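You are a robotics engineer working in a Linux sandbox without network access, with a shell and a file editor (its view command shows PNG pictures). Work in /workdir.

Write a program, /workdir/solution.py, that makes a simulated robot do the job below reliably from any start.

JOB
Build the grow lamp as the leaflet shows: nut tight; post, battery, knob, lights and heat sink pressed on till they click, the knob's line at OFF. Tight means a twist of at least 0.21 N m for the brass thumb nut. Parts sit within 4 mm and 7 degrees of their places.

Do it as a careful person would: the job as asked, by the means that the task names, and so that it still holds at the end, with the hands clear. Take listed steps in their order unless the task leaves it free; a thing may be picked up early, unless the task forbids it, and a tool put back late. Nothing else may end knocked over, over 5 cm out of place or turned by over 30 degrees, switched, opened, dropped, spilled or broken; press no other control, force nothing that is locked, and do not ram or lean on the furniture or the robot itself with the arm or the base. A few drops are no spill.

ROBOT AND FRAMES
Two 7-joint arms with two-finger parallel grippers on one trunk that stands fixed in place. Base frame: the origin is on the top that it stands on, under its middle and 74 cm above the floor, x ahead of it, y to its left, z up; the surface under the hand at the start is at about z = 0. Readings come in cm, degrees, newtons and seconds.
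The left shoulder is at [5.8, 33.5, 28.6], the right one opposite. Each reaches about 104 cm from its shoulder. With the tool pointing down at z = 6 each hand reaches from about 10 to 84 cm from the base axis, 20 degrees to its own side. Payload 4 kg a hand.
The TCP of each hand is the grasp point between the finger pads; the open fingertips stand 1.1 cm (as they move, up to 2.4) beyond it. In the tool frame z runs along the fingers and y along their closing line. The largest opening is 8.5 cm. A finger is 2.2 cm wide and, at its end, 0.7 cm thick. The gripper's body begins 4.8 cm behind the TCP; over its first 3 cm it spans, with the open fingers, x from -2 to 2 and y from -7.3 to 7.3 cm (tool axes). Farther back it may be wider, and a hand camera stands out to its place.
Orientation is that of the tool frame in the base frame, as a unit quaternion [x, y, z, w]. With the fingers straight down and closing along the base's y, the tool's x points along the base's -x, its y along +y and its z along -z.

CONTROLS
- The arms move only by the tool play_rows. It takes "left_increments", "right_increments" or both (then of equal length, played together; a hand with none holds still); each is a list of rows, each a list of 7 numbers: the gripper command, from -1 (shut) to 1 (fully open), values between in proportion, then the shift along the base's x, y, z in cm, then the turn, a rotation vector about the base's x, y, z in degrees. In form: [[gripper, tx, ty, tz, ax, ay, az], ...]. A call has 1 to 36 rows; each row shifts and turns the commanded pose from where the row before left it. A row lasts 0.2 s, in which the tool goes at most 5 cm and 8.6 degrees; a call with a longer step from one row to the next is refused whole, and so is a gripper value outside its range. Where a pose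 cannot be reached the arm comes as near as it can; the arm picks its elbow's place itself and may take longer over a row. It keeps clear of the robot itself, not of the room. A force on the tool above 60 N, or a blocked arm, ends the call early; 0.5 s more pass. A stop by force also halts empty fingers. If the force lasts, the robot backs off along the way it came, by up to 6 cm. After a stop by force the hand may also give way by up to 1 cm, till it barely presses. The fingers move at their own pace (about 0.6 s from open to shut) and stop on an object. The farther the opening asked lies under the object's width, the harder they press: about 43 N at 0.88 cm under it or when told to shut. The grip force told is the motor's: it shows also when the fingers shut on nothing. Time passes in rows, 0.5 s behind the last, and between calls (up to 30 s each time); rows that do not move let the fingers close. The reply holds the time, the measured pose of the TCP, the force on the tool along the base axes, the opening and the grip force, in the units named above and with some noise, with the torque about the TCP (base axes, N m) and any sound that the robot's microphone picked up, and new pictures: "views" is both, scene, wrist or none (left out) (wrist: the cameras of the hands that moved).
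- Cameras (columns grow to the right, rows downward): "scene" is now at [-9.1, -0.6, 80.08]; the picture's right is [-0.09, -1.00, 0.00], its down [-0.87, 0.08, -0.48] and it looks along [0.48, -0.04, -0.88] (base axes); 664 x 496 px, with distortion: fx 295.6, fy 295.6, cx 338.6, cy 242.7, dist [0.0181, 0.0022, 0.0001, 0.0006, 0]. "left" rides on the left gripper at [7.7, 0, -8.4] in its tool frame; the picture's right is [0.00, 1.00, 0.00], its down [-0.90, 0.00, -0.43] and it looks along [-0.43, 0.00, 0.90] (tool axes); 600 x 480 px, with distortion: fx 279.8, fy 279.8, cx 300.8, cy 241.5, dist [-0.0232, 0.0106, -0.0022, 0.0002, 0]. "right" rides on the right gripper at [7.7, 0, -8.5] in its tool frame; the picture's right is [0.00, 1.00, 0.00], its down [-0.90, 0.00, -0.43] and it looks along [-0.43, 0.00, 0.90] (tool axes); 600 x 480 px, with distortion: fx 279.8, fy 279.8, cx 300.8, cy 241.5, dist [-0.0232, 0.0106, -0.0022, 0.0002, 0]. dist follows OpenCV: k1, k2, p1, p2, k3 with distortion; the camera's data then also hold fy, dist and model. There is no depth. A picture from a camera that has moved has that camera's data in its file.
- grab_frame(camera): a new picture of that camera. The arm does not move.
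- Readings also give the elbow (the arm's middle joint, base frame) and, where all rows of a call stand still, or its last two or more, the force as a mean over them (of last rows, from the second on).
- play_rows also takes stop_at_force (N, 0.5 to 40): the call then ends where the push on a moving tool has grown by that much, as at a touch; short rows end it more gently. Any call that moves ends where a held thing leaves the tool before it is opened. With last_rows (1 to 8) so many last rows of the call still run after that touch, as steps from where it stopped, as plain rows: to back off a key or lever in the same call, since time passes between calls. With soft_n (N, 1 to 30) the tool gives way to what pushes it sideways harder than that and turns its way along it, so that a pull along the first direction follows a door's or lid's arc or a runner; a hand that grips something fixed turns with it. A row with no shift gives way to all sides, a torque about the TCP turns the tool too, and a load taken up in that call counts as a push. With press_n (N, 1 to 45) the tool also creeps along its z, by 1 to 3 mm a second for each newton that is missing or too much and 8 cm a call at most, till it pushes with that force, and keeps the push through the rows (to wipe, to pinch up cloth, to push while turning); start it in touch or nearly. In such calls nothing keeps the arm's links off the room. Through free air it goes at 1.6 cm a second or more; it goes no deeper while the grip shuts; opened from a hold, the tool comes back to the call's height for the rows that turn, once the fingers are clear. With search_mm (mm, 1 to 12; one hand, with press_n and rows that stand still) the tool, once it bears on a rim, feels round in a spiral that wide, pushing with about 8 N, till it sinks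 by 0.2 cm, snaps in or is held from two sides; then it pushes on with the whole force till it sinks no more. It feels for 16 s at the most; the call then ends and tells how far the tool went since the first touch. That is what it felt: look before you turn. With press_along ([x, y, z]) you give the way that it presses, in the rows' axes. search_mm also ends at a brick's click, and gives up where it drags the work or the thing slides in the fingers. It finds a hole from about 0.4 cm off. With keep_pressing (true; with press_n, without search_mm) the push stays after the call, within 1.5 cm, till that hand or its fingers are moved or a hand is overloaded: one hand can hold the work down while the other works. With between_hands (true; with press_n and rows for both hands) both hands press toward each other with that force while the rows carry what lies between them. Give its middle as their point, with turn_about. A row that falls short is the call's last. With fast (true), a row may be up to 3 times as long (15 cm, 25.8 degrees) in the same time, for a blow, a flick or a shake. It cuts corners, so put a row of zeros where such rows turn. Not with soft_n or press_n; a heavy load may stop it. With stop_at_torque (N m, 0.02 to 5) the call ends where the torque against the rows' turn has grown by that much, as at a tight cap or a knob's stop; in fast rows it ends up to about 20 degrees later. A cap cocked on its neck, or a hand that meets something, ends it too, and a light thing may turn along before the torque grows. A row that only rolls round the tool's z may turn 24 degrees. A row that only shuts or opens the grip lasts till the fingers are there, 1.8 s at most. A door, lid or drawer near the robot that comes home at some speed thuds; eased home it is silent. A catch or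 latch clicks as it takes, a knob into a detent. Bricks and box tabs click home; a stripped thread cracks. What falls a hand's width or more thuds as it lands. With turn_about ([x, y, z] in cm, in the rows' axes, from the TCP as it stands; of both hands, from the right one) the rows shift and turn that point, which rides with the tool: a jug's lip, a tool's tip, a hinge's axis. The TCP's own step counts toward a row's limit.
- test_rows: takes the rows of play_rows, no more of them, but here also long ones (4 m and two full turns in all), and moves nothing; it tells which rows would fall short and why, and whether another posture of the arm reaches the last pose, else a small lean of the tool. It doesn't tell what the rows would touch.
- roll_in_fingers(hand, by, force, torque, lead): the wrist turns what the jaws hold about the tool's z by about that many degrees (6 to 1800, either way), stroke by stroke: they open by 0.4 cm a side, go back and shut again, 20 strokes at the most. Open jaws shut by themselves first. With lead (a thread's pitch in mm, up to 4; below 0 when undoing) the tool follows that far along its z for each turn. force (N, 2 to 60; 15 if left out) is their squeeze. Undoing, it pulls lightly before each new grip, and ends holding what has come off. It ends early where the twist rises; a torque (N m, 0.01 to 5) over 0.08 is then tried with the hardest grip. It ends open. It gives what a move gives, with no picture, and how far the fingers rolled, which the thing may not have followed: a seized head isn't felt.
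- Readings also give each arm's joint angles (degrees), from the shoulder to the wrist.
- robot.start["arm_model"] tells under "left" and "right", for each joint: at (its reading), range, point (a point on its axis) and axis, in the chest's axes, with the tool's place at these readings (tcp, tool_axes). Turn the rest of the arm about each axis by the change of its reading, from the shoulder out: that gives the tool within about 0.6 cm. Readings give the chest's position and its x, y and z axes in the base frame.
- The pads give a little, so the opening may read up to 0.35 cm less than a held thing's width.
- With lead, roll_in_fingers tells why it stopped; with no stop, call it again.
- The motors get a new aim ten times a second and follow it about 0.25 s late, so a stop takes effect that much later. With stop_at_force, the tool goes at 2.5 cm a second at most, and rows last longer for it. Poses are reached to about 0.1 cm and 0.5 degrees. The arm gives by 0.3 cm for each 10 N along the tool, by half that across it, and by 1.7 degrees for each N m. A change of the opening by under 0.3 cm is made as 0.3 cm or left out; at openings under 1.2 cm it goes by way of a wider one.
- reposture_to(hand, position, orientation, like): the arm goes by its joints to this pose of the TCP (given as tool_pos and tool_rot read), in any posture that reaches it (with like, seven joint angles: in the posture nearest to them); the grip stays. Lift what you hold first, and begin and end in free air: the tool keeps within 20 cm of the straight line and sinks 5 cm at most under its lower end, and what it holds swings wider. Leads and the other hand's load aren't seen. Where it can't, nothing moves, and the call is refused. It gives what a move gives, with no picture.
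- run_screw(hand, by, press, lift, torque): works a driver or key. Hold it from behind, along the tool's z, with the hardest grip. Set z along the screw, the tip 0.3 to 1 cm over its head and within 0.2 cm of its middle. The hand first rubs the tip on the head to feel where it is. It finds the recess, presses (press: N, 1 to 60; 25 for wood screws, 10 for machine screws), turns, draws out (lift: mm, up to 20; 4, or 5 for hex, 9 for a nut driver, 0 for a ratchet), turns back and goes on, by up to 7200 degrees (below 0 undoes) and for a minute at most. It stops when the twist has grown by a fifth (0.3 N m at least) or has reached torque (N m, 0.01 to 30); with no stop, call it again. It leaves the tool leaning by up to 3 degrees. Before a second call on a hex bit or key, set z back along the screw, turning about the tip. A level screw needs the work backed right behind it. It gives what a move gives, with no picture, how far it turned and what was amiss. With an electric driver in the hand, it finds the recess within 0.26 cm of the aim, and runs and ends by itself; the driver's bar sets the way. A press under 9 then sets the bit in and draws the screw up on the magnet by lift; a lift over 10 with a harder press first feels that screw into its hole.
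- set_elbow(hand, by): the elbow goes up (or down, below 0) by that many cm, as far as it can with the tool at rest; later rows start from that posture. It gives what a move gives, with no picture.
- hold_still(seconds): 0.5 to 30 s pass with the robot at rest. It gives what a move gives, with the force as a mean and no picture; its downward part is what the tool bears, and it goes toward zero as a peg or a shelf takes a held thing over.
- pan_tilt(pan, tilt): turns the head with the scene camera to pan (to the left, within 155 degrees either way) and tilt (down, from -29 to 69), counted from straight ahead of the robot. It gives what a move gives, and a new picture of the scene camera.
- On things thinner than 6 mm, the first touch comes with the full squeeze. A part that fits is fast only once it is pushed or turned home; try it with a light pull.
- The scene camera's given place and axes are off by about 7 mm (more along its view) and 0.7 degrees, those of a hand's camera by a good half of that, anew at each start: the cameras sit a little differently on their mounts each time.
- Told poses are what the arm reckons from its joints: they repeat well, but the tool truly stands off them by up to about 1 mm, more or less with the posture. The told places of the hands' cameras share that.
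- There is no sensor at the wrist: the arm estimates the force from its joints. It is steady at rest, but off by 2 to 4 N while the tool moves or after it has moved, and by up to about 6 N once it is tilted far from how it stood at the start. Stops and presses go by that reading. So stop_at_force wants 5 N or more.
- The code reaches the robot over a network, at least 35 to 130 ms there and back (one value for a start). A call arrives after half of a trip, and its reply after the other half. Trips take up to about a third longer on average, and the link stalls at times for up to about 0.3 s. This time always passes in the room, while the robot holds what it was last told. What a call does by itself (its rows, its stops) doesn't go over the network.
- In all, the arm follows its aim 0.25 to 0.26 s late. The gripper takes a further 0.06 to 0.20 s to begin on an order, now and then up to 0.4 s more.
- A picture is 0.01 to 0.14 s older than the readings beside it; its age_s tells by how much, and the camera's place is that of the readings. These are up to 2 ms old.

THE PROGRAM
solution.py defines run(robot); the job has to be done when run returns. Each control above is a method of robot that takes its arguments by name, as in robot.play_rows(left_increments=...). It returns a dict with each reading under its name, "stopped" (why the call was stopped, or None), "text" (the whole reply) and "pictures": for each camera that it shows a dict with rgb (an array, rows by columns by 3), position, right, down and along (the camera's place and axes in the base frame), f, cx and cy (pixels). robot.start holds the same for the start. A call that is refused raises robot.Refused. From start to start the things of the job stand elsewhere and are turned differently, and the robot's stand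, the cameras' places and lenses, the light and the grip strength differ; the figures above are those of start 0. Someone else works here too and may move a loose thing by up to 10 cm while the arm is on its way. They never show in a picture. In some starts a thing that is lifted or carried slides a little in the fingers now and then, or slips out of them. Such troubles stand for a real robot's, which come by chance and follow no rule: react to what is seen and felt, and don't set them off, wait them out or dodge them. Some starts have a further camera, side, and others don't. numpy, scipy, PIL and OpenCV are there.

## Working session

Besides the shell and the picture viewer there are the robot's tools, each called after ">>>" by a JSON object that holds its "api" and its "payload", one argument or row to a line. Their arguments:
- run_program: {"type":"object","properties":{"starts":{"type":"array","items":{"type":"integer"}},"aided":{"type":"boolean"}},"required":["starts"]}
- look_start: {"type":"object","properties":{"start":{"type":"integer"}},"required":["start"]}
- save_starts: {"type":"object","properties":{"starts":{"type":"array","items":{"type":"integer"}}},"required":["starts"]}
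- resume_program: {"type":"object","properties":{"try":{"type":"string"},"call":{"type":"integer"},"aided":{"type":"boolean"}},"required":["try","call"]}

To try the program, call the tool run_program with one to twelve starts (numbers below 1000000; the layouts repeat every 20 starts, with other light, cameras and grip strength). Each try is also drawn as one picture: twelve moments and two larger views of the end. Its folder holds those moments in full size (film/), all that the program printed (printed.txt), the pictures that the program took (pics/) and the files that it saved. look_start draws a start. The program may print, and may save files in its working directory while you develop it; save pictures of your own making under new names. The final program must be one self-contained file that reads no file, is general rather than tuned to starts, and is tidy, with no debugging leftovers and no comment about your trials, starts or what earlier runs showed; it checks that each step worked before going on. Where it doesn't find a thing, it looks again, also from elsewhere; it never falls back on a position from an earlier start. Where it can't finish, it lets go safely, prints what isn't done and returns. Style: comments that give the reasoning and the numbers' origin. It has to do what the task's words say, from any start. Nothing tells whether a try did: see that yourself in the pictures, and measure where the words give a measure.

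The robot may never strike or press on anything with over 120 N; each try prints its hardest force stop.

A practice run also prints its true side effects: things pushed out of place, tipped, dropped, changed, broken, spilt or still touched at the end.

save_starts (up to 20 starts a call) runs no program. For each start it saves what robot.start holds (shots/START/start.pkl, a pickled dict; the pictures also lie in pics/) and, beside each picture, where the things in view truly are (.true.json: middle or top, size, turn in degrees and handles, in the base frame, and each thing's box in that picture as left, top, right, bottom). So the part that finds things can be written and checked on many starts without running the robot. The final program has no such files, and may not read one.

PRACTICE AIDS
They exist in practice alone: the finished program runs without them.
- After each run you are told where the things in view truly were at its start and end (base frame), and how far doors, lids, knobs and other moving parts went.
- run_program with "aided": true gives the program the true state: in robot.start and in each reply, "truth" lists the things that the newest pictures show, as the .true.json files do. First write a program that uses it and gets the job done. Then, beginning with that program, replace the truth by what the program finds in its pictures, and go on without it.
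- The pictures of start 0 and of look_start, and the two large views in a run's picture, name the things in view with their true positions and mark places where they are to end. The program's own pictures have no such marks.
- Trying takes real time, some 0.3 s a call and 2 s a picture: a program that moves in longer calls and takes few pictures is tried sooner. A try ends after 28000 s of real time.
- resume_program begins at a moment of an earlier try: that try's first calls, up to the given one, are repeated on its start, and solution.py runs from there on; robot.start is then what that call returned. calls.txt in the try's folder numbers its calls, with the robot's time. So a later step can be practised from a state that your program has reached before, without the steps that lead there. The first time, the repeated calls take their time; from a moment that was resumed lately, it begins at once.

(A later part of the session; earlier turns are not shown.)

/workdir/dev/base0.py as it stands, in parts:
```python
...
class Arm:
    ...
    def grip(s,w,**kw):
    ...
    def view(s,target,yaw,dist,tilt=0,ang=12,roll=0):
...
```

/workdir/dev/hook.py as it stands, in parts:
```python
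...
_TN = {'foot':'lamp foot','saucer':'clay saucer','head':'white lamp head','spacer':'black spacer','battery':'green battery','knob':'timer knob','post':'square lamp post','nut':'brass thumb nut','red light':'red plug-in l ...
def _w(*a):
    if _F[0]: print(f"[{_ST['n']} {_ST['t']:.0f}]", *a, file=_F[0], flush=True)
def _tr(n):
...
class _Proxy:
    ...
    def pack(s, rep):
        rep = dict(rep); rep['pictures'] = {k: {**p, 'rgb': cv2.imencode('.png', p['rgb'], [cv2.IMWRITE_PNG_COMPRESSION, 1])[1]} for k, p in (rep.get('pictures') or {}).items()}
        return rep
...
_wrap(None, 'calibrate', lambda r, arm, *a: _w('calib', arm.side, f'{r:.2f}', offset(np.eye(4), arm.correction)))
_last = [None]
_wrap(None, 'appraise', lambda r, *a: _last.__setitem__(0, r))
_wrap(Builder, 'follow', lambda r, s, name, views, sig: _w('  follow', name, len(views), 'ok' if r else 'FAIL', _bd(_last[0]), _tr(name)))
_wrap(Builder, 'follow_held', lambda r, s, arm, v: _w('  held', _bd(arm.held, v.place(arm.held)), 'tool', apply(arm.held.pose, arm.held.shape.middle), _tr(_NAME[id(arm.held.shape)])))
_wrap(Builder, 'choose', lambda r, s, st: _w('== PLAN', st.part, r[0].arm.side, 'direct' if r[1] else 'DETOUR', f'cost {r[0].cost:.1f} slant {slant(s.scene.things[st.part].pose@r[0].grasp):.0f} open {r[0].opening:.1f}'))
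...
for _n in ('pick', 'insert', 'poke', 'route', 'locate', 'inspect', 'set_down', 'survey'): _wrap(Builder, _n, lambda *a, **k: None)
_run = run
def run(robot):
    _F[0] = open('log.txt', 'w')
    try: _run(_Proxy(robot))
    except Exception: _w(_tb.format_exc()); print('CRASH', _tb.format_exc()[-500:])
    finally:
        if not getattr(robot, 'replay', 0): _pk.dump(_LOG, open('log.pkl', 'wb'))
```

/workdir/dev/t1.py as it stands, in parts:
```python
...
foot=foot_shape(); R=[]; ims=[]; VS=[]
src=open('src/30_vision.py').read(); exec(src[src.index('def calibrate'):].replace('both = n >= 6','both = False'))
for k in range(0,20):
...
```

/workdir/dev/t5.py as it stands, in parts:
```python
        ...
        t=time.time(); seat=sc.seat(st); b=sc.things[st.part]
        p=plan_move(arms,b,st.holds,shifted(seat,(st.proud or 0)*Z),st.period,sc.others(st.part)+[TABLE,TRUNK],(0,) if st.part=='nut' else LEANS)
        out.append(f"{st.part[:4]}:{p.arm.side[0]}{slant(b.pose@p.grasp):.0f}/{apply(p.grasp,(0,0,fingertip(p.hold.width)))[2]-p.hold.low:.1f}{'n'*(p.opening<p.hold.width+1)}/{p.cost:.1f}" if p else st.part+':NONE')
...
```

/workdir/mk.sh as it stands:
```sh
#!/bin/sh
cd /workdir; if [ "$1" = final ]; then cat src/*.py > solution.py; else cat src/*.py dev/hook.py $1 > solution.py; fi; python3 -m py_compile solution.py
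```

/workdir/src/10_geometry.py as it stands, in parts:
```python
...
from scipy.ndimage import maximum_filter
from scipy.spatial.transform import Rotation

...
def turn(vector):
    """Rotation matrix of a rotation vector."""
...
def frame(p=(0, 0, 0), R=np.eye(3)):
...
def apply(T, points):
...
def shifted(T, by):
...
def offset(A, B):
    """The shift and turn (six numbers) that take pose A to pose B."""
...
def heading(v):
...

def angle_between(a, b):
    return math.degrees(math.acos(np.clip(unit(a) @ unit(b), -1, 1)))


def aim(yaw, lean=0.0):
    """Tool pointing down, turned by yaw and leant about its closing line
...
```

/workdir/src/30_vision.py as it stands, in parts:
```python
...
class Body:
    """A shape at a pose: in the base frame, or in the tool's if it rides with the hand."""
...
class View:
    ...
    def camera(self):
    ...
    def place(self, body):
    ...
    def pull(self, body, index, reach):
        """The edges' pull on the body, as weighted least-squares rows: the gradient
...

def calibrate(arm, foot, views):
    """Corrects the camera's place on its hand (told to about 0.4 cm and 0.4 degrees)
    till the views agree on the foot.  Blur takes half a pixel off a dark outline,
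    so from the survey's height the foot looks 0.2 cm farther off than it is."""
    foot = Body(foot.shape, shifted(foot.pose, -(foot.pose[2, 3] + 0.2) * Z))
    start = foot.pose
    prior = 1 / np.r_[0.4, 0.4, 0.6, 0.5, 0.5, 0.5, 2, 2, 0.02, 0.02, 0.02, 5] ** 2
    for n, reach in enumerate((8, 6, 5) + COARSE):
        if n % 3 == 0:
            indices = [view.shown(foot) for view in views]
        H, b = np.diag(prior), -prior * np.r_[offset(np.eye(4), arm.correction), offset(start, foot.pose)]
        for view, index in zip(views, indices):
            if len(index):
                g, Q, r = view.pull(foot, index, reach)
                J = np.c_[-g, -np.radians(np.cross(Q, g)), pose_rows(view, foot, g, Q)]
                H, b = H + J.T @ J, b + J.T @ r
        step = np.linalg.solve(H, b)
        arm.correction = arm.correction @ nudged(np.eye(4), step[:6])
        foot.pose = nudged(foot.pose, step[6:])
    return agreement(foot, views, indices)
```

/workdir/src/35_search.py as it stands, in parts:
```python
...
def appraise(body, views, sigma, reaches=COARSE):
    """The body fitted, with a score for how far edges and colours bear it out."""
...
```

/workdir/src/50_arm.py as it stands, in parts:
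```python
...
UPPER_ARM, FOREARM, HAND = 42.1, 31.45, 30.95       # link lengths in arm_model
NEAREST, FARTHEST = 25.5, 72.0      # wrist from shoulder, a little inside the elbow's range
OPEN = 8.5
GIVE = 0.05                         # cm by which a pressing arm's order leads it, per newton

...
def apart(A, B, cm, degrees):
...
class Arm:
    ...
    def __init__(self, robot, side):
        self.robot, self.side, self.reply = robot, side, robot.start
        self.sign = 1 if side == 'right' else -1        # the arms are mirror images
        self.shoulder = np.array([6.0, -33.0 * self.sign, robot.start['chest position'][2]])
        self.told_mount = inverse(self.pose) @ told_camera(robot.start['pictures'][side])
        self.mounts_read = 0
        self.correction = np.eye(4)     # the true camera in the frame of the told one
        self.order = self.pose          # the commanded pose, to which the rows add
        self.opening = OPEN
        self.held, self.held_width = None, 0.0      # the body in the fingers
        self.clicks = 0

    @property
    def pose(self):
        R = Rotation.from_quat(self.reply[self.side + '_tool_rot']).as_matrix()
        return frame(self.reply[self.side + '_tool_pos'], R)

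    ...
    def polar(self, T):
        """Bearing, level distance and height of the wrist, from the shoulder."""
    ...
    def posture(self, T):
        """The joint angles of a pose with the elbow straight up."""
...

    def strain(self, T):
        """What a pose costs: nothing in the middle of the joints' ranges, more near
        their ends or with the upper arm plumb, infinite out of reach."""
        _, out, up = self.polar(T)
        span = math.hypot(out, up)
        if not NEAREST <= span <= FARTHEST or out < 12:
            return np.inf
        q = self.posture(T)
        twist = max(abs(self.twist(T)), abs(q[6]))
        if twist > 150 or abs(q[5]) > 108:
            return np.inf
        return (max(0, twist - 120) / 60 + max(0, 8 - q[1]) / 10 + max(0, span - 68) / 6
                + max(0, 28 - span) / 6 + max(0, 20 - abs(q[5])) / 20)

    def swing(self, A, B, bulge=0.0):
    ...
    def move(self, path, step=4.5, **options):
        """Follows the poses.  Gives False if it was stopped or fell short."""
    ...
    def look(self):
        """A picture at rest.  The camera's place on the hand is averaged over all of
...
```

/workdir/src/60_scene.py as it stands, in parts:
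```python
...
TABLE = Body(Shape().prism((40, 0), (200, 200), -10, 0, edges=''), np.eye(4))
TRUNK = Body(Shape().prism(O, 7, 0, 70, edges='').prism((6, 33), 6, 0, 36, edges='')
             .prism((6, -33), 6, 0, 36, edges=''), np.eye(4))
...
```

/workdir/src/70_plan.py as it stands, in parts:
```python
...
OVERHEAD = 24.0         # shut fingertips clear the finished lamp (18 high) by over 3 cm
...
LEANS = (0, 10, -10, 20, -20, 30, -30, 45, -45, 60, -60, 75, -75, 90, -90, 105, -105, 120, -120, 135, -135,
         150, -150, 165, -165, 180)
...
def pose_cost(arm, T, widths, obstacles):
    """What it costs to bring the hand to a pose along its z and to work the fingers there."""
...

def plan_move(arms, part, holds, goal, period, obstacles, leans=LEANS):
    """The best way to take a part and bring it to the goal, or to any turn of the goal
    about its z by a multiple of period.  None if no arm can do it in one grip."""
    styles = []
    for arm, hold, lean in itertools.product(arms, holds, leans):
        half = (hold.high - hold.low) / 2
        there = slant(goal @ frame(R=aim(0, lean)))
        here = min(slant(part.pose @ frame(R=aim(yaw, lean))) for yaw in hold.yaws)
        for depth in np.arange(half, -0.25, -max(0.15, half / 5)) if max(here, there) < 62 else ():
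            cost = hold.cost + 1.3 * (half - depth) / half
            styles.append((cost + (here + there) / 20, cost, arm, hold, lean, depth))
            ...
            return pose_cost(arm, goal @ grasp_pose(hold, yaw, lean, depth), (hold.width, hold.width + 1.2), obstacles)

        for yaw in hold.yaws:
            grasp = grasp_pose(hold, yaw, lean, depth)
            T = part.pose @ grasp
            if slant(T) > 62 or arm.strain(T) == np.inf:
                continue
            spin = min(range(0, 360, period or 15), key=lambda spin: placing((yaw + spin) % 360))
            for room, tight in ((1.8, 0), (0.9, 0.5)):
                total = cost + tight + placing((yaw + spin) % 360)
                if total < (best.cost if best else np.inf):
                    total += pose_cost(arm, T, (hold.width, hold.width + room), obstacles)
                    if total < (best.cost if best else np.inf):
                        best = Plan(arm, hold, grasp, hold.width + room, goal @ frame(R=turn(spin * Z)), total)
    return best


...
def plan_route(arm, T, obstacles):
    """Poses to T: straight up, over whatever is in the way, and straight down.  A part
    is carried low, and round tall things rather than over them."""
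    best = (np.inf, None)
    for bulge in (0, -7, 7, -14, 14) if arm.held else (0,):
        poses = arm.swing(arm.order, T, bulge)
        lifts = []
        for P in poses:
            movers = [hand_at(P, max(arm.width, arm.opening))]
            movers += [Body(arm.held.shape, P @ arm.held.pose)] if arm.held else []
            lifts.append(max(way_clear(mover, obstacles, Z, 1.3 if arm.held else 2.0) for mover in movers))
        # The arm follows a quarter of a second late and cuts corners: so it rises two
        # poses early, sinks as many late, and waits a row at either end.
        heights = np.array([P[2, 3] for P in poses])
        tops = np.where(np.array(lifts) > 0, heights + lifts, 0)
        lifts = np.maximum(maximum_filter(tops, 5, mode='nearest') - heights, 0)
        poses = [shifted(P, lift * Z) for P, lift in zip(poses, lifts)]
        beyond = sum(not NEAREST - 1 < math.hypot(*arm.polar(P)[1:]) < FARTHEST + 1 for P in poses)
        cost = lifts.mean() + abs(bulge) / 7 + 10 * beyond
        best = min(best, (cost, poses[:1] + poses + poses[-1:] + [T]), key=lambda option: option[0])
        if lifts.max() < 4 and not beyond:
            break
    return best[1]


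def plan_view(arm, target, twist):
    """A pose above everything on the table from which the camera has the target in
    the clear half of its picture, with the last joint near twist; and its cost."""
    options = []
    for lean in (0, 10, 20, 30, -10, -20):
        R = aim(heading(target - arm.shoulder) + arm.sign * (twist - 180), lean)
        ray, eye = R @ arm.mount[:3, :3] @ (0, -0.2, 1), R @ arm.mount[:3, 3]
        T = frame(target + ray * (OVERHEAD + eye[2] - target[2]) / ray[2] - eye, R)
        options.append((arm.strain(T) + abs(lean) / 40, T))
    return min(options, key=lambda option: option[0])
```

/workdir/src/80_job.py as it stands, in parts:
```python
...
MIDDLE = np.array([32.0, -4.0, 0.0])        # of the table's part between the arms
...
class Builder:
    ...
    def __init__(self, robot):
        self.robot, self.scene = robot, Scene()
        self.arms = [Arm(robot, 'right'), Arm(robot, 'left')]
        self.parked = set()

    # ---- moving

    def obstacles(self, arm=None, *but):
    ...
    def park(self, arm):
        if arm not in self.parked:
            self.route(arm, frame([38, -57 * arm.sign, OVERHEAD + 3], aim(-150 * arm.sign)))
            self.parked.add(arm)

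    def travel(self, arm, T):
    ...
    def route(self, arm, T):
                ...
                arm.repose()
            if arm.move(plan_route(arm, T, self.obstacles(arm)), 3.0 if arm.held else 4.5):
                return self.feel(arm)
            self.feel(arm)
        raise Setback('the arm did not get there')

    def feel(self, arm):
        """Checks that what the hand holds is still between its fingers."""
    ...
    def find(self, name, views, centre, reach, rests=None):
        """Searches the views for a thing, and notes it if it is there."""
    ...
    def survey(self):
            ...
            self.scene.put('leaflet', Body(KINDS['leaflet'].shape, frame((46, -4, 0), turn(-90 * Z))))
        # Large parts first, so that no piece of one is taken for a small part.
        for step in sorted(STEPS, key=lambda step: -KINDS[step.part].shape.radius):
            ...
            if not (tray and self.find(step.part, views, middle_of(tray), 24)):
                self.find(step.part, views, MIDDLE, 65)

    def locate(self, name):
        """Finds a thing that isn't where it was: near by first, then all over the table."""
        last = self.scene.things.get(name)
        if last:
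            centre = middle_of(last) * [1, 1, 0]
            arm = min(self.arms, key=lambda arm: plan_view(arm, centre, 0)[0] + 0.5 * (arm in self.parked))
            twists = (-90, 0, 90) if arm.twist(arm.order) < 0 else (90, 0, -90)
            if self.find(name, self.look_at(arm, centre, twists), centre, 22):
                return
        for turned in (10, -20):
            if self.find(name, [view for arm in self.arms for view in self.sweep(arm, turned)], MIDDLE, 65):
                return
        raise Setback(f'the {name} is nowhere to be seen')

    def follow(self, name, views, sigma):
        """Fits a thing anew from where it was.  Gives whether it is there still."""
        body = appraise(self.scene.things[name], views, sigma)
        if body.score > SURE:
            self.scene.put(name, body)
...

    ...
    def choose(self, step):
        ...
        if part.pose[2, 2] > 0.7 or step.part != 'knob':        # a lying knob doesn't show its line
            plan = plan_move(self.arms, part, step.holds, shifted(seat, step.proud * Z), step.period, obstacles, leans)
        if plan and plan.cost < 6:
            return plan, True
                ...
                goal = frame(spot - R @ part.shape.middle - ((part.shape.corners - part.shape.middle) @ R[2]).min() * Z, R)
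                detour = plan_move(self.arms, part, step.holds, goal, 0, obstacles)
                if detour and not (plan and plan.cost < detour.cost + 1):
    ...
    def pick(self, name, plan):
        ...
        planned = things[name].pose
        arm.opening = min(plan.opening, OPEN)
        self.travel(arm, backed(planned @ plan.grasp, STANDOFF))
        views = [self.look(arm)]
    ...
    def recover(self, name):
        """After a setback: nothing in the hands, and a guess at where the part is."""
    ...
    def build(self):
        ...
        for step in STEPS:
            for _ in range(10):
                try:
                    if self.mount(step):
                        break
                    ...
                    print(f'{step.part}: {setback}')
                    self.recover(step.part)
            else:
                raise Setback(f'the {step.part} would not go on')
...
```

```bash
cd /workdir && python3 - <<'E'
import re
def sub(f,a,b,n=1):
    s=open(f).read(); assert s.count(a)>=1,(f,a); open(f,'w').write(s.replace(a,b,n))
f='src/50_arm.py'
sub(f,"""OPEN = 8.5
""","""ARMS_APART = 12.5       # between the arms' axes; the robot stops them at about 11
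OPEN = 8.5
""")
sub(f,"""        self.clicks = 0

""","""        self.clicks = 0
        self.trail = []                 # the poses of the last move, as far as it got
        self.rest = frame([38, -57 * self.sign, 27], aim(-150 * self.sign))     # beyond the trays
        self.neighbour = self.bones(self.rest) * [1, -1, 1]     # the other arm, at its rest

""")
sub(f,'''    def strain(self, T):
        """What a pose costs: nothing in the middle of the joints' ranges, more near
        their ends or with the upper arm plumb, infinite out of reach."""
        _, out, up = self.polar(T)
        span = math.hypot(out, up)
        if not NEAREST <= span <= FARTHEST or out < 12:
            return np.inf
        q = self.posture(T)
        twist = max(abs(self.twist(T)), abs(q[6]))
        if twist > 150 or abs(q[5]) > 108:
            return np.inf
        return (max(0, twist - 120) / 60 + max(0, 8 - q[1]) / 10 + max(0, span - 68) / 6
                + max(0, 28 - span) / 6 + max(0, 20 - abs(q[5])) / 20)
''','''    def bones(self, T):
        """Points along the arm's axis at a pose, from the shoulder to the gripper's body."""
        bearing, dip = self.posture(T)[:2] * [self.sign, 1]
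        elbow = self.shoulder + turn(bearing * Z) @ turn(dip * Y) @ (UPPER_ARM * Z)
        joints = np.array([self.shoulder, elbow, apply(T, -HAND * Z), apply(T, -10 * Z)])
        return np.linspace(joints[:-1], joints[1:], 8).reshape(-1, 3)

    def leeway(self, T):
        """How far a pose is inside the arm's reach and clear of the other arm."""
        span = math.hypot(*self.polar(T)[1:])
        return min(span - NEAREST, FARTHEST - span, cdist(self.bones(T), self.neighbour).min() - ARMS_APART)

    def strain(self, T):
        """What a pose costs: nothing in the middle of the joints' ranges, more near
        their ends or with the upper arm plumb, infinite out of reach."""
        _, out, up = self.polar(T)
        if not NEAREST <= math.hypot(out, up) <= FARTHEST or out < 12:
            return np.inf
        q, leeway = self.posture(T), self.leeway(T)
        twist = max(abs(self.twist(T)), abs(q[6]))
        if twist > 150 or abs(q[5]) > 108 or leeway < 0:
            return np.inf
        return (max(0, twist - 120) / 60 + max(0, 8 - q[1]) / 10 + max(0, 3.5 - leeway) / 5
                + max(0, 20 - abs(q[5])) / 20)
''')
sub(f,"""                self.order = self.pose
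                return False
""","""                self.order = self.pose
                self.trail = ends[:np.argmin([np.linalg.norm(offset(T, self.pose)) for T in ends])]
                return False
""")
sub(f,"self.trail = []                 # the poses of the last move, as far as it got","self.trail = []                 # the way by which it came to its last stop")
sub('src/10_geometry.py',"from scipy.spatial.transform","from scipy.spatial.distance import cdist\nfrom scipy.spatial.transform")
f='src/70_plan.py'
sub(f,"sum(not NEAREST - 1 < math.hypot(*arm.polar(P)[1:]) < FARTHEST + 1 for P in poses)","sum(arm.leeway(P) < -1 for P in poses)")
sub(f,"for bulge in (0, -7, 7, -14, 14) if arm.held else (0,):","for bulge in (0, -7, 7, -14, 14):")
sub(f,"        if lifts.max() < 4 and not beyond:","        if not beyond and (lifts.max() < 4 or not arm.held):")
sub(f,'''def plan_view(arm, target, twist):
    """A pose above everything on the table from which the camera has the target in
    the clear half of its picture, with the last joint near twist; and its cost."""''','''def plan_view(arm, target, twist, height=OVERHEAD):
    """A pose at that height from which the camera has the target in the clear half
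    of its picture, with the last joint near twist; and its cost."""''')
sub(f,"ray * (OVERHEAD + eye[2]","ray * (height + eye[2]")
sub(f,'''def plan_move(arms, part, holds, goal, period, obstacles, leans=LEANS):
    """The best way to take a part and bring it to the goal, or to any turn of the goal
    about its z by a multiple of period.  None if no arm can do it in one grip."""''','''def plan_move(arms, part, holds, goal, period, obstacles, failed=(), leans=LEANS):
    """The best way to take a part and bring it to the goal, or to any turn of the goal
    about its z by a multiple of period.  None if no arm can do it in one grip.
    Grips like the failed ones (an arm and a tool's pose each) count as worse."""''')
sub(f,"""            for room, tight in ((1.8, 0), (0.9, 0.5)):
                total = cost + tight + placing""","""            doubt = sum(1.5 for other, P in failed if other is arm and not apart(P, T, 3, 40))
            for room, tight in ((1.8, 0), (0.9, 0.5)):
                total = cost + doubt + tight + placing""")
f='src/80_job.py'
sub(f,"self.route(arm, frame([38, -57 * arm.sign, OVERHEAD + 3], aim(-150 * arm.sign)))","self.route(arm, arm.rest)")
sub(f,"""        self.parked = set()
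""","""        self.parked = set()
        self.grips, self.failed = [], []        # tried in this try at a step, and in earlier ones
""")
sub(f,"""                return self.feel(arm)
            self.feel(arm)
""","""                return self.feel(arm)
            arm.move(arm.trail[:-4:-1])
            self.feel(arm)
""")
sub(f,"""        # Large parts first""","""        # Large parts first""")
sub(f,"""                self.find(step.part, views, MIDDLE, 65)

""","""                self.find(step.part, views, MIDDLE, 65)
        for arm in self.arms[::-1]:
            self.calibrate_near(arm, [view for view in views if view.arm is arm])

    def calibrate_near(self, arm, views):
        \"\"\"From one height a shift of the camera looks much like a turn of it: two views
        of the foot from as near as the work will be tell them apart.\"\"\"
        foot, near = self.scene.things['foot'], []
        for twists in ((-90, -60, -120, -30), (90, 120, 60, 30))[::1 if arm.twist(arm.order) < 0 else -1]:
            poses = (plan_view(arm, foot.pose[:3, 3], twist, height)[1] for height in (9, 13) for twist in twists)
            T = next((T for T in poses if pose_cost(arm, T, (OPEN,), self.obstacles(arm)) < 2), None)
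            if T is not None:
                self.travel(arm, T)
                near.append(self.look(arm))
        if near and self.follow('foot', near, [0.2, 0.2, 0.2, 0.3, 0.3, 1]):
            calibrate(arm, foot, views + near)

""")
sub(f,"""        body = appraise(self.scene.things[name], views, sigma)
""","""        last = self.scene.things[name]
        body = appraise(Body(last.shape, level(last.pose)) if name == 'foot' else last, views, sigma)
""")
sub(f,"step.period, obstacles, leans)","step.period, obstacles,\n                             self.failed, leans)")
sub(f,"detour = plan_move(self.arms, part, step.holds, goal, 0, obstacles)","detour = plan_move(self.arms, part, step.holds, goal, 0, obstacles, self.failed)")
sub(f,"""        arm.opening = min(plan.opening, OPEN)
        self.travel(arm, backed""","""        self.grips.append((arm, planned @ plan.grasp))
        arm.opening = min(plan.opening, OPEN)
        self.travel(arm, backed""")
sub(f,"""            for _ in range(10):
                try:
""","""            self.failed = []
            for _ in range(10):
                self.grips = []
                try:
""")
sub(f,"""                    self.recover(step.part)
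""","""                    self.failed += self.grips
                    self.recover(step.part)
""")
sub('src/10_geometry.py','''def angle_between(a, b):''','''def level(T):
    """The pose set flat on the table."""
    return frame(T[:3, 3] * [1, 1, 0], turn(heading(T[:3, 0]) * Z))


def angle_between(a, b):''')
f='src/30_vision.py'
sub(f,'''    till the views agree on the foot.  Blur takes half a pixel off a dark outline,
    so from the survey's height the foot looks 0.2 cm farther off than it is."""
    foot = Body(foot.shape, shifted(foot.pose, -(foot.pose[2, 3] + 0.2) * Z))
''','''    till the views agree on the foot."""
    foot = Body(foot.shape, level(foot.pose))
''')
sub(f,"""                g, Q, r = view.pull(foot, index, reach)
""","""                # Blur takes half a pixel off a dark outline, so that from 33 cm the foot
                # looks 0.2 cm farther off than it is; this goes with the distance squared.
                seeming = Body(foot.shape, shifted(foot.pose, -0.2 * (view.camera[2, 3] / 33) ** 2 * Z))
                g, Q, r = view.pull(seeming, index, reach)
""")
sub(f,"\n\n\n\ndef calibrate","\n\n\ndef calibrate")
f='dev/hook.py'
sub(f,"{**p, 'rgb': cv2.imencode('.png', p['rgb'], [cv2.IMWRITE_PNG_COMPRESSION, 1])[1]}","{**p, 'rgb': None}")
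sub('dev/t5.py',"[TABLE,TRUNK],(0,)","[TABLE,TRUNK],(),(0,)")
E
OMP_NUM_THREADS=1 python3 dev/t5.py 0 1 2 3 4 5 6 7 8 9 > view/a.txt & OMP_NUM_THREADS=1 python3 dev/t5.py 10 11 12 13 14 15 16 17 18 19 > view/b.txt; wait; cat view/a.txt view/b.txt | sed -E 's#/[-0-9.]+(n?)/#\1/#g'
```

```text
0 sauc:l0/0.7 batt:r0/0.4 knob:r0/0.9 post:r0/0.0 head:r0/0.7 spac:r0/1.8 nut:r0/0.3 red :l0/0.9 blue:l0/1.2 whit:l10/2.8 heat:l0/0.5 5s
1 sauc:l0/0.7 batt:r0/0.4 knob:r0/0.7 post:r0/0.0 head:r0/0.7 spac:r0/1.8 nut:r0/0.3 red :l0/0.9 blue:l0/1.2 whit:l10/2.5 heat:l0/0.7 4s
2 sauc:l0/0.4 batt:r0/0.4 knob:r0/0.4 post:r0/0.0 head:r0/0.8 spac:r0/1.4 nut:r0/0.3 red :l0/0.8 blue:l0/1.5 whit:r0/1.5 heat:r0/1.1 4s
3 sauc:l0/0.7 batt:r0/0.4 knob:r0/0.7 post:r0/0.0 head:r0/0.8 spac:r0/1.8 nut:r0/0.3 red :l0/0.9 blue:l0/1.2 whit:r20/3.2 heat:l0/0.4 5s
4 sauc:l0/0.7 batt:r0/0.4 knob:r0/0.7 post:r0/0.0 head:r0/0.7 spac:r0/1.8 nut:r0/0.3 red light:NONE blue:l0/1.2 whit:l10/2.7 heat:l10/1.5 6s
5 sauc:l0/0.4 batt:r0/0.4 knob:l0/1.2 post:r0/0.5 head:r0/0.7 spac:r10/3.2 nut:r0/0.5 red :l0/0.9 blue:l0/0.7 whit:r0/1.6 heat:r0/0.7 6s
6 sauc:l0/0.8 batt:r0/0.9 knob:r0/0.7 post:r0/0.0 head:r0/0.7 spac:r10/3.0 nut:r0/0.8 red :l0/0.8 blue:l10/2.8 whit:r10/1.7 heat:l0/0.4 5s
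7 sauc:r0/0.9 batt:r0/0.4 knob:r0/0.6 post:r0/0.0 head:r0/0.7 spac:r10/3.0 nut:r0/0.3 red :l0/0.7 blue:l0/1.2 whit:l10/2.5 heat:l0/0.4 5s
8 sauc:l0/0.4 batt:r0/0.4 knob:l0/1.2 post:r0/0.6 head:r0/0.7 spac:r10/3.3 nut:r0/0.6 red :r0/0.9 blue:l0/0.7 whit:r0/1.5 heat:r0/0.7 5s
9 sauc:r0/0.9 batt:r0/0.4 knob:r0/0.7 post:r0/0.0 head:r0/0.7 spac:r0/2.0 nut:r0/0.4 red :l0/0.8 blue:l0/1.2 whit:r10/2.7 heat:l0/0.4 5s
10 sauc:r0/0.4 batt:r0/0.6 knob:r0/0.4 post:r0/0.0 head:r0/0.7 spac:r0/1.4 nut:r0/0.3 red :r10/2.2 blue:r0/1.8 whit:r0/1.2 heat:r0/0.7 5s
11 sauc:l0/0.8 batt:r0/0.4 knob:r0/0.7 post:r0/0.0 head:r0/0.7 spac:r10/3.0 nut:r0/0.5 red :l0/0.8 blue:l0/1.1 whit:r10/1.5 heat:l0/0.7 5s
12 sauc:l0/0.4 batt:r0/0.4 knob:l0/1.0 post:r0/0.5 head:r0/0.7 spac:r10/3.1 nut:r0/0.4 red :l0/0.8 blue:l0/0.7 whit:r10/1.5 heat:r0/0.7 4s
13 sauc:r0/0.6 batt:r0/0.4 knob:r0/0.4 post:r0/0.0 head:r0/0.8 spac:r0/1.5 nut:r0/0.3 red :l0/1.2 blue:l0/1.9 whit:r20/3.6 heat:l10/1.5 5s
14 sauc:r0/0.5 batt:r0/1.4 knob:r0/0.5 post:r0/0.1 head:r0/0.9 spac:r0/2.0 nut:r0/0.6 red :l0/0.7 blue:l0/1.6 whit:r0/0.5 heat:r10/1.6 4s
15 sauc:r0/0.6 batt:r0/0.4 knob:l0/1.1 post:r0/0.0 head:r0/0.7 spac:r0/1.4 nut:r0/0.3 red :l0/0.9 blue:r10/1.8 whit:l47/9.0 heat:r0/0.9 5s
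16 sauc:r0/0.4 batt:r0/1.3 knob:r0/0.4 post:r0/0.0 head:r0/0.8 spac:r0/1.7 nut:r0/0.5 red :l0/1.2 blue:l0/1.6 whit:r10/2.3 heat:l10/1.5 4s
17 sauc:l0/0.4 batt:r0/0.4 knob:l0/1.3 post:r0/0.3 head:r0/0.7 spac:r10/3.0 nut:r0/0.3 red :l0/0.8 blue:l0/0.7 whit:r10/2.5 heat:r0/0.7 5s
18 sauc:l0/0.8 batt:r0/0.4 knob:r0/0.9 post:r0/0.0 head:r0/0.8 spac:r10/3.0 nut:r0/0.7 red :l0/0.5 blue:l0/1.0 whit:r20/3.9 heat:l0/0.4 7s
19 sauc:l0/0.8 batt:r0/0.4 knob:r0/0.7 post:r0/0.0 head:r0/0.7 spac:r0/2.0 nut:r0/0.4 red :l0/0.4 blue:l0/1.2 whit:l10/2.4 heat:l0/0.4 5s
```

```bash
cd /workdir && python3 - <<'E'
def sub(f,a,b,n=1):
    s=open(f).read(); assert s.count(a)>=1,(f,a); open(f,'w').write(s.replace(a,b,n))
f='dev/hook.py'
sub(f,"_last = [None]\n","""_last = [None]; _REC = []
def _rec(kind, name, body, view, **k):
    t = _ST['truth'].get(_TN[name]); fresh = t and _ST['stamp'][_TN[name]] == _ST['n']
    _REC.append(dict(kind=kind, name=name, n=_ST['n'], side=view.arm.side, pose=view.place(body), middle=apply(view.place(body), body.shape.middle), score=body.score, tool=view.tool, corr=view.arm.correction.copy(), mount=view.arm.told_mount.copy(), truth=t if fresh else None, **k))
""")
sub(f,"lambda r, s, name, views, sig: _w('  follow'","lambda r, s, name, views, sig: _rec('follow', name, _last[0], views[-1], ok=r, views=len(views)) or _w('  follow'")
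sub(f,"lambda r, s, arm, v: _w('  held'","lambda r, s, arm, v: _rec('held', _NAME[id(arm.held.shape)], arm.held, v) or _w('  held'")
sub(f,"_pk.dump(_LOG, open('log.pkl', 'wb'))","_pk.dump(_LOG, open('log.pkl', 'wb')); _pk.dump(_REC, open('rec.pkl', 'wb'))")
sub(f,"[:170]","[:260]")
sub(f,"_run = run\n","_run = run\nprint_ = print\n")
sub(f,"print(f\"[{_ST","print_(f\"[{_ST")
sub(f,"def run(robot):\n","def print(*a): _w('PRINT', *a); a[0].startswith(('The lamp', 'Not done', 'CRASH')) and print_(*a)\ndef run(robot):\n")
E
./mk.sh
```

```text
(no output)
```

>>> {"api": "run_program", "payload": {
  "starts": [1,2,3,4,5,6],
  "aided": true
}}

```text
start 1: the simulator could not run this start; take another

start 2: the program ran to its end; ended at 845 s after 270 calls; force stops 0; side effects: none; picture: runs/014_start2/film.png
truly, at the start (base frame, cm): lamp foot middle [30.8, -11.0, 2.3], turned 170.0 degrees; clay saucer middle [42.0, 26.5, 1.4], turned -90.0 degrees; white lamp head middle [42.5, -35.9, 1.4], turned -90.0 degrees; black spacer middle [27.0, 28.0, 0.8], turned -90.0 degrees; green battery middle [27.0, 15.0, 1.8], turned -90.0 degrees; timer knob middle [33.2, 27.5, 1.3], turned -90.0 degrees; square lamp post middle [37.0, 16.5, 8.7], turned -90.0 degrees; brass thumb nut middle [27.0, 22.0, 1.1], turned -90.0 degrees; red plug-in light middle [26.5, -29.5, 1.5], turned -90.0 degrees; blue plug-in light middle [28.9, -34.3, 1.5], turned 172.0 degrees; white plug-in light middle [32.6, -46.1, 1.5], turned -102.0 degrees; black heat sink middle [34.2, -36.0, 1.6], turned -90.0 degrees; yellow lamp tray middle [35.0, 22.0, 1.7], turned -90.0 degrees; grow lamp leaflet middle [61.0, -8.0, 13.3], turned -91.0 degrees; grey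 lamp tray middle [35.0, -36.0, 0.7], turned -90.0 degrees
truly, at the end (base frame, cm): lamp foot middle [30.8, -11.0, 2.3], turned 170.0 degrees; clay saucer middle [29.0, -12.8, 2.2], turned -147.0 degrees; white lamp head middle [31.4, -13.7, 14.7], turned 170.0 degrees; green battery middle [38.9, -8.2, 2.6], turned 170.0 degrees; timer knob middle [23.2, -5.4, 2.1], turned 170.0 degrees; square lamp post middle [38.7, -15.0, 9.5], turned -99.0 degrees; brass thumb nut middle [38.7, -14.9, 17.2], turned -72.0 degrees; red plug-in light middle [32.7, -13.9, 15.2], turned -68.0 degrees; blue plug-in light middle [28.9, -13.2, 15.2], turned 162.0 degrees; black heat sink middle [28.9, -13.2, 16.3], turned -9.0 degrees; blue towel middle [26.9, 47.0, 2.0], its own corners [[25.0, 47.3, 0.1], [18.5, 42.8, 1.2], [35.0, 41.6, 1.5], [41.3, 43.4, 0.1]], 21% lying open; drip tube middle [26.5, -67.0, 0.2]; drip tube middle [26.5, -68.9, 0.2]; drip tube middle [26.5, -70.8, 0.2]; tube plug middle [54.3, -67.0, 0.7], turned 90.0 degrees; tube plug middle [54.3, -68.9, 0.7], turned 90.0 degrees
The lamp is built.

start 3: the program ran to its end; ended at 2138 s after 706 calls; force stops 0; side effects: none; picture: runs/014_start3/film.png
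truly, at the start (base frame, cm): lamp foot middle [28.3, -4.9, 2.3], turned 166.0 degrees; clay saucer middle [37.0, 31.5, 1.4], turned -90.0 degrees; white lamp head middle [37.5, -30.9, 1.4], turned -90.0 degrees; black spacer middle [22.0, 33.0, 0.8], turned -90.0 degrees; green battery middle [22.0, 20.0, 1.8], turned -90.0 degrees; timer knob middle [28.2, 32.5, 1.3], turned -90.0 degrees; square lamp post middle [32.0, 21.5, 8.7], turned -90.0 degrees; brass thumb nut middle [22.0, 27.0, 1.1], turned -90.0 degrees; red plug-in light middle [23.6, -20.5, 1.5], turned 33.0 degrees; blue plug-in light middle [21.5, -31.0, 1.5], turned -90.0 degrees; white plug-in light middle [21.9, -42.3, 1.5], turned 86.0 degrees; black heat sink middle [29.2, -31.0, 1.6], turned -90.0 degrees; grow lamp leaflet middle [55.5, -2.0, 13.3], turned -90.0 degrees; yellow lamp tray middle [30.0, 27.0, 1.7], turned -90.0 degrees; grey lamp tray middle [30.0, -31.0, 0.7], turned -90.0 degrees
truly, at the end (base frame, cm): lamp foot middle [28.2, -5.0, 2.3], turned 166.0 degrees; clay saucer middle [26.3, -6.6, 2.2], turned -43.0 degrees; white lamp head middle [28.7, -7.7, 14.7], turned 166.0 degrees; green battery middle [36.5, -2.7, 2.6], turned 167.0 degrees; timer knob middle [21.0, 1.2, 2.1], turned 166.0 degrees; square lamp post middle [35.9, -9.4, 9.5], turned 77.0 degrees; brass thumb nut middle [35.9, -9.4, 17.2], turned 138.0 degrees; red plug-in light middle [29.9, -8.0, 15.2], turned 122.0 degrees; blue plug-in light middle [26.2, -7.1, 15.2], turned -73.0 degrees; white plug-in light middle [22.7, -6.3, 16.1], turned 89.0 degrees; black heat sink middle [29.2, -31.0, 1.6], turned -90.0 degrees; tube plug middle [49.3, -62.0, 0.7], turned 90.0 degrees; tube plug middle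 [49.3, -63.9, 0.7], turned 90.0 degrees; tube plug middle [49.3, -65.8, 0.7], turned 90.0 degrees; blue towel middle [21.9, 52.0, 2.0], its own corners [[20.0, 52.3, 0.1], [13.5, 47.8, 1.2], [30.0, 46.6, 1.5], [36.3, 48.4, 0.1]], 21% lying open; tube plug middle [49.3, -67.7, 0.7], turned 90.0 degrees
Not done: white light, heat sink

start 4: the program ran to its end; ended at 867 s after 246 calls; force stops 0; side effects: none; picture: runs/014_start4/film.png
truly, at the start (base frame, cm): lamp foot middle [24.9, 0.5, 2.3], turned 9.0 degrees; clay saucer middle [37.0, 31.5, 1.4], turned -90.0 degrees; white lamp head middle [37.5, -30.9, 1.4], turned -90.0 degrees; green battery middle [22.0, 20.0, 1.8], turned -90.0 degrees; timer knob middle [28.2, 32.5, 1.3], turned -90.0 degrees; square lamp post middle [32.0, 21.5, 8.7], turned -90.0 degrees; black heat sink middle [29.5, -34.6, 1.6], turned 96.0 degrees; grow lamp leaflet middle [55.5, -2.0, 13.3], turned -90.0 degrees; yellow lamp tray middle [30.0, 27.0, 1.7], turned -90.0 degrees; grey lamp tray middle [30.0, -31.0, 0.7], turned -90.0 degrees; blue towel middle [21.9, 52.0, 2.0], its own corners [[20.0, 52.3, 0.1], [13.4, 47.8, 1.2], [30.0, 46.6, 1.5], [36.3, 48.4, 0.1]], 21% lying open
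truly, at the end (base frame, cm): lamp foot middle [24.9, 0.4, 2.3], turned 9.0 degrees; clay saucer middle [26.1, 2.7, 2.2], turned -141.0 degrees; white lamp head middle [23.5, 2.7, 14.7], turned 8.0 degrees; green battery middle [18.2, -4.9, 2.6], turned -171.0 degrees; timer knob middle [34.0, -2.4, 2.1], turned 8.0 degrees; square lamp post middle [16.1, 1.6, 9.5], turned 99.0 degrees; brass thumb nut middle [16.2, 1.6, 17.2], turned -170.0 degrees; red plug-in light middle [23.8, -15.3, 1.3], turned 1.0 degrees; blue plug-in light middle [21.5, -31.0, 1.5], turned -90.0 degrees; white plug-in light middle [18.9, -36.8, 1.5], turned -160.0 degrees; black heat sink middle [29.5, -34.6, 1.6], turned 96.0 degrees; blue towel middle [21.9, 52.0, 2.0], its own corners [[20.0, 52.3, 0.1], [13.4, 47.8, 1.2], [30.0, 46.6, 1.5], [36.3, 48.4, 0.1]], 21% lying open; yellow lamp tray middle [30.0, 27.0, 1.7], turned -90.0 degrees
CRASH le "solution.py", line 1811, in run
    try: _run(_Proxy(robot))
         ~~~~^^^^^^^^^^^^^^^
  File "solution.py", line 1749, in run
    builder.park(arm)
    ~~~~~~~~~~~~^^^^^
  File "solution.py", line 1340, in park
    self.route(arm, arm.rest)
    ~~~~~~~~~~^^^^^^^^^^^^^^^
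  File "solution.py", line 1786, in g
    try: r = f(*a, **k)
             ~^^^^^^^^^
  File "solution.py", line 1361, in route
    raise Setback('the arm did not get there')
<run_path>.Setback: the arm did not get there

start 5: the program ran to its end; ended at 941 s after 326 calls; force stops 0; side effects: none; picture: runs/014_start5/film.png
truly, at the start (base frame, cm): lamp foot middle [30.3, 3.2, 2.3], turned -79.0 degrees; clay saucer middle [41.2, 37.0, 1.4], turned -91.0 degrees; white lamp head middle [42.5, -25.9, 1.4], turned -90.0 degrees; black spacer middle [26.2, 38.7, 0.8], turned -91.0 degrees; green battery middle [26.1, 25.7, 1.8], turned -91.0 degrees; timer knob middle [32.4, 38.1, 1.3], turned -91.0 degrees; square lamp post middle [36.1, 27.1, 8.7], turned -91.0 degrees; brass thumb nut middle [26.2, 32.7, 1.1], turned -91.0 degrees; red plug-in light middle [28.2, -15.2, 1.5], turned -155.0 degrees; blue plug-in light middle [26.5, -26.0, 1.5], turned -90.0 degrees; white plug-in light middle [32.6, -36.8, 1.5], turned 115.0 degrees; black heat sink middle [34.2, -26.0, 1.6], turned -90.0 degrees; yellow lamp tray middle [34.2, 32.6, 1.7], turned -91.0 degrees; blue towel middle [26.9, 57.0, 2.0], its own corners [[25.0, 57.3, 0.1], [18.5, 52.8, 1.2], [35.0, 51.6, 1.5], [41.3, 53.4, 0.1]], 21% lying open; grow lamp leaflet middle [60.5, 3.0, 13.3], turned -90.0 degrees; grey lamp tray middle [35.0, -26.0, 0.7], turned -90.0 degrees
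truly, at the end (base frame, cm): lamp foot middle [30.3, 3.2, 2.3], turned -79.0 degrees; clay saucer middle [32.6, 2.2, 2.2], turned 147.0 degrees; white lamp head middle [32.6, 4.8, 14.7], turned -79.0 degrees; black spacer middle [31.2, 12.1, 16.1], turned -49.0 degrees; green battery middle [24.7, 9.8, 2.6], turned -78.0 degrees; timer knob middle [27.9, -5.9, 2.1], turned -79.0 degrees; square lamp post middle [31.1, 12.1, 9.5], turned -169.0 degrees; brass thumb nut middle [31.1, 12.1, 17.2], turned -45.0 degrees; red plug-in light middle [32.3, 6.0, 15.3], turned -131.0 degrees; blue plug-in light middle [33.1, 2.3, 15.2], turned 152.0 degrees; black heat sink middle [33.1, 2.3, 16.3], turned -78.0 degrees; blue towel middle [26.9, 57.0, 2.0], its own corners [[25.0, 57.3, 0.1], [18.5, 52.8, 1.2], [35.0, 51.6, 1.5], [41.3, 53.4, 0.1]], 21% lying open; drip tube middle [26.5, -57.0, 0.2]; drip tube middle [26.5, -58.9, 0.2]; drip tube middle [26.5, -60.8, 0.2]; drip tube middle [26.5, -62.7, 0.2]
The lamp is built.

start 6: the simulator could not run this start; take another
```

```bash
cd /workdir && ls runs | grep 014; cat > dev/sum.sh <<'E'
#!/bin/sh
# troubles of each run of a batch
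for d in /workdir/runs/$1*; do echo "# $(basename $d) $(grep -c DONE $d/log.txt) $(tail -1 $d/log.txt | cut -c1-70)"; grep -E "SETBACK|again|FAIL|DETOUR|MOVE ENDED|search_mm|Error" $d/log.txt | sed -E 's/ +/ /g' | cut -c1-${3:-150} | head -${2:-8}; done
E
chmod +x dev/sum.sh; dev/sum.sh 014 14 200
```

```text
014_start1
014_start2
014_start3
014_start4
014_start5
014_start6
# 014_start1 0 [33 87] search battery 14 [21.99 20.06  2.09] y90.8 t0.3 s0.71 | [21.9
# 014_start2 11 [270 845] PRINT The lamp is built.
[213 718] play r {'press_n': 12, 'search_mm': 3} the right tool went since the first touch: [0.04, -0.11, -0.1] | stopped in row 7 (right hand): it sank and bears again, or is held from two sides; the
# 014_start3 9 [706 2138] PRINT Not done: white light, heat sink
[68 222] play r {'press_n': 12, 'search_mm': 3} the right tool went since the first touch: [-0.21, 0.08, -0.6] | stopped in row 7 (right hand): it sank and bears again, or is held from two sides; the 
[237 775] MOVE ENDED [22.77 -6.31 21.56] [19.78 -5.26 61.73] [143.4 27.1 115.3 50.3 -4.2 117.2 -47.6]
[241 790] MOVE ENDED [22.77 -6.31 21.56] [19.35 -5.5 61.82] [147. 23.1 106.1 50.2 5.1 117.5 -52.7]
[245 804] MOVE ENDED [22.77 -6.31 21.56] [19.94 -5.19 61.64] [142.7 26.7 115. 50. -4.8 117.5 -47.9]
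[246 806] !! SETBACK in route the arm did not get there
[251 828] follow white light 1 FAIL [22.7 -6.25 15.34] y17.8 t1.2 s0.36 T[22.7, -6.3, 15.9] y97 t52
[333 1067] !! SETBACK in locate the white light is nowhere to be seen
[354 1130] play l {'press_n': 12, 'search_mm': 3} the left tool went since the first touch: [0.56, 0.03, -0.16] | stopped in row 7 (left hand): it sank and bears again, or is held from two sides; the 
[364 1164] play l {'press_n': 12, 'search_mm': 3} the left tool went since the first touch: [0.55, -0.06, 0.1] | stopped in row 7 (left hand): it sank and bears again, or is held from two sides; the c
[381 1197] MOVE ENDED [22.56 -6.22 21.59] [19.91 -6.2 60.43] [ 93. 15.5 12.6 35.7 20.2 117.3 -59.2]
[386 1208] MOVE ENDED [22.56 -6.22 19.29] [22.56 -6.26 19.88] [ 67.6 22.4 0.9 99.5 -0.3 58.3 -66.5]
[392 1220] MOVE ENDED [22.48 -6.31 17.23] [22.47 -6.32 19.72] [ 67.6 22.2 0.7 100.3 -0.4 57.1 -66.6]
[393 1222] MOVE ENDED [22.47 -6.32 23.72] [22.55 -6.22 21.2 ] [ 67.5 21.3 0.7 98.5 -0.2 60.2 -66.7]
[394 1223] !! SETBACK in mount it is not fast
# 014_start4 7 
[86 223] play r {'press_n': 12, 'search_mm': 3} the right tool went since the first touch: [0.14, -0.22, -0.94] | stopped in row 7 (right hand): it sank and bears again, or is held from two sides; the
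[167 589] MOVE ENDED [ 38. -57. 27.] [16.01 1.49 53.7 ] [ 67.2 11.3 -10.4 50.9 3.1 117.6 -20.2]
[171 595] MOVE ENDED [ 38. -57. 27.] [15.96 1.54 53.78] [ 76.4 10.8 3.1 51.1 0.1 117.6 -17.6]
[175 600] MOVE ENDED [ 38. -57. 27.] [16.09 1.52 53.73] [ 75.3 10.9 1.8 51.1 0.4 117.5 -17.6]
[176 601] !! SETBACK in route the arm did not get there
[177 621] MOVE ENDED [ 25.15 -11.54 6.77] [16.03 1.5 53.79] [ 75.3 10.5 1.3 51.4 0.8 117.2 -17.9]
[180 625] MOVE ENDED [ 25.15 -11.54 6.77] [16.05 1.49 54.03] [ 75.2 10.7 1.3 50.7 0.8 117.7 -17.8]
[183 628] MOVE ENDED [ 25.15 -11.54 6.77] [16.04 1.5 54.1 ] [ 75.2 10.8 1.3 50.5 0.8 117.9 -17.8]
[183 628] !! SETBACK in route the arm did not get there
[184 648] MOVE ENDED [ 38. -57. 27.] [16.04 1.44 54.22] [ 75.4 10.4 1.2 50.7 1.1 117.6 -17.9]
[187 652] MOVE ENDED [ 38. -57. 27.] [16.03 1.45 54.31] [ 76.9 10.4 3.5 50.5 0.6 117.7 -17.5]
[190 656] MOVE ENDED [ 38. -57. 27.] [16.03 1.44 54.34] [ 76.9 10.5 3.4 50.4 0.6 117.8 -17.5]
[190 656] !! SETBACK in route the arm did not get there
[191 674] MOVE ENDED [ 25.15 -11.54 6.77] [16.04 1.38 54.49] [ 77.1 10.1 3.3 50.5 0.9 117.6 -17.6]
# 014_start5 11 [326 941] PRINT The lamp is built.
[238 734] play r {'press_n': 12, 'search_mm': 3} the right tool went since the first touch: [-0.31, -0.07, -0.24] | stopped in row 7 (right hand): it sank and bears again, or is held from two sides; t
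[269 804] MOVE ENDED [32.94 2.11 17.76] [32.94 2.11 20.26] [ 34.7 26.2 -26.1 96.1 13.8 60.2 34.8]
[270 806] MOVE ENDED [32.94 2.11 24.26] [32.87 2.13 21.69] [ 34.2 25.5 -26.7 94.2 12.8 63.3 35.6]
[271 807] !! SETBACK in mount it is not fast
[285 847] play r {'press_n': 12, 'search_mm': 3} the right tool went since the first touch: [-0.36, -0.26, -0.35] [32.72, 1.96, 17.95] F [4.3, -3.9, 7.1] w 4.71
[298 874] MOVE ENDED [33.06 2.18 17.6 ] [33.07 2.18 20.09] [ 33.1 26.3 -27.5 96.6 13.8 59.2 35. ]
[299 876] MOVE ENDED [33.07 2.18 24.09] [32.95 2.15 21.54] [ 33.4 26. -27.7 94.1 13.2 63.3 35.2]
[300 877] !! SETBACK in mount it is not fast
# 014_start6 0 [35 88] search saucer 14 [35.57 32.15  1.36] y1.0 t0.1 s0.79 | [36.17 
```

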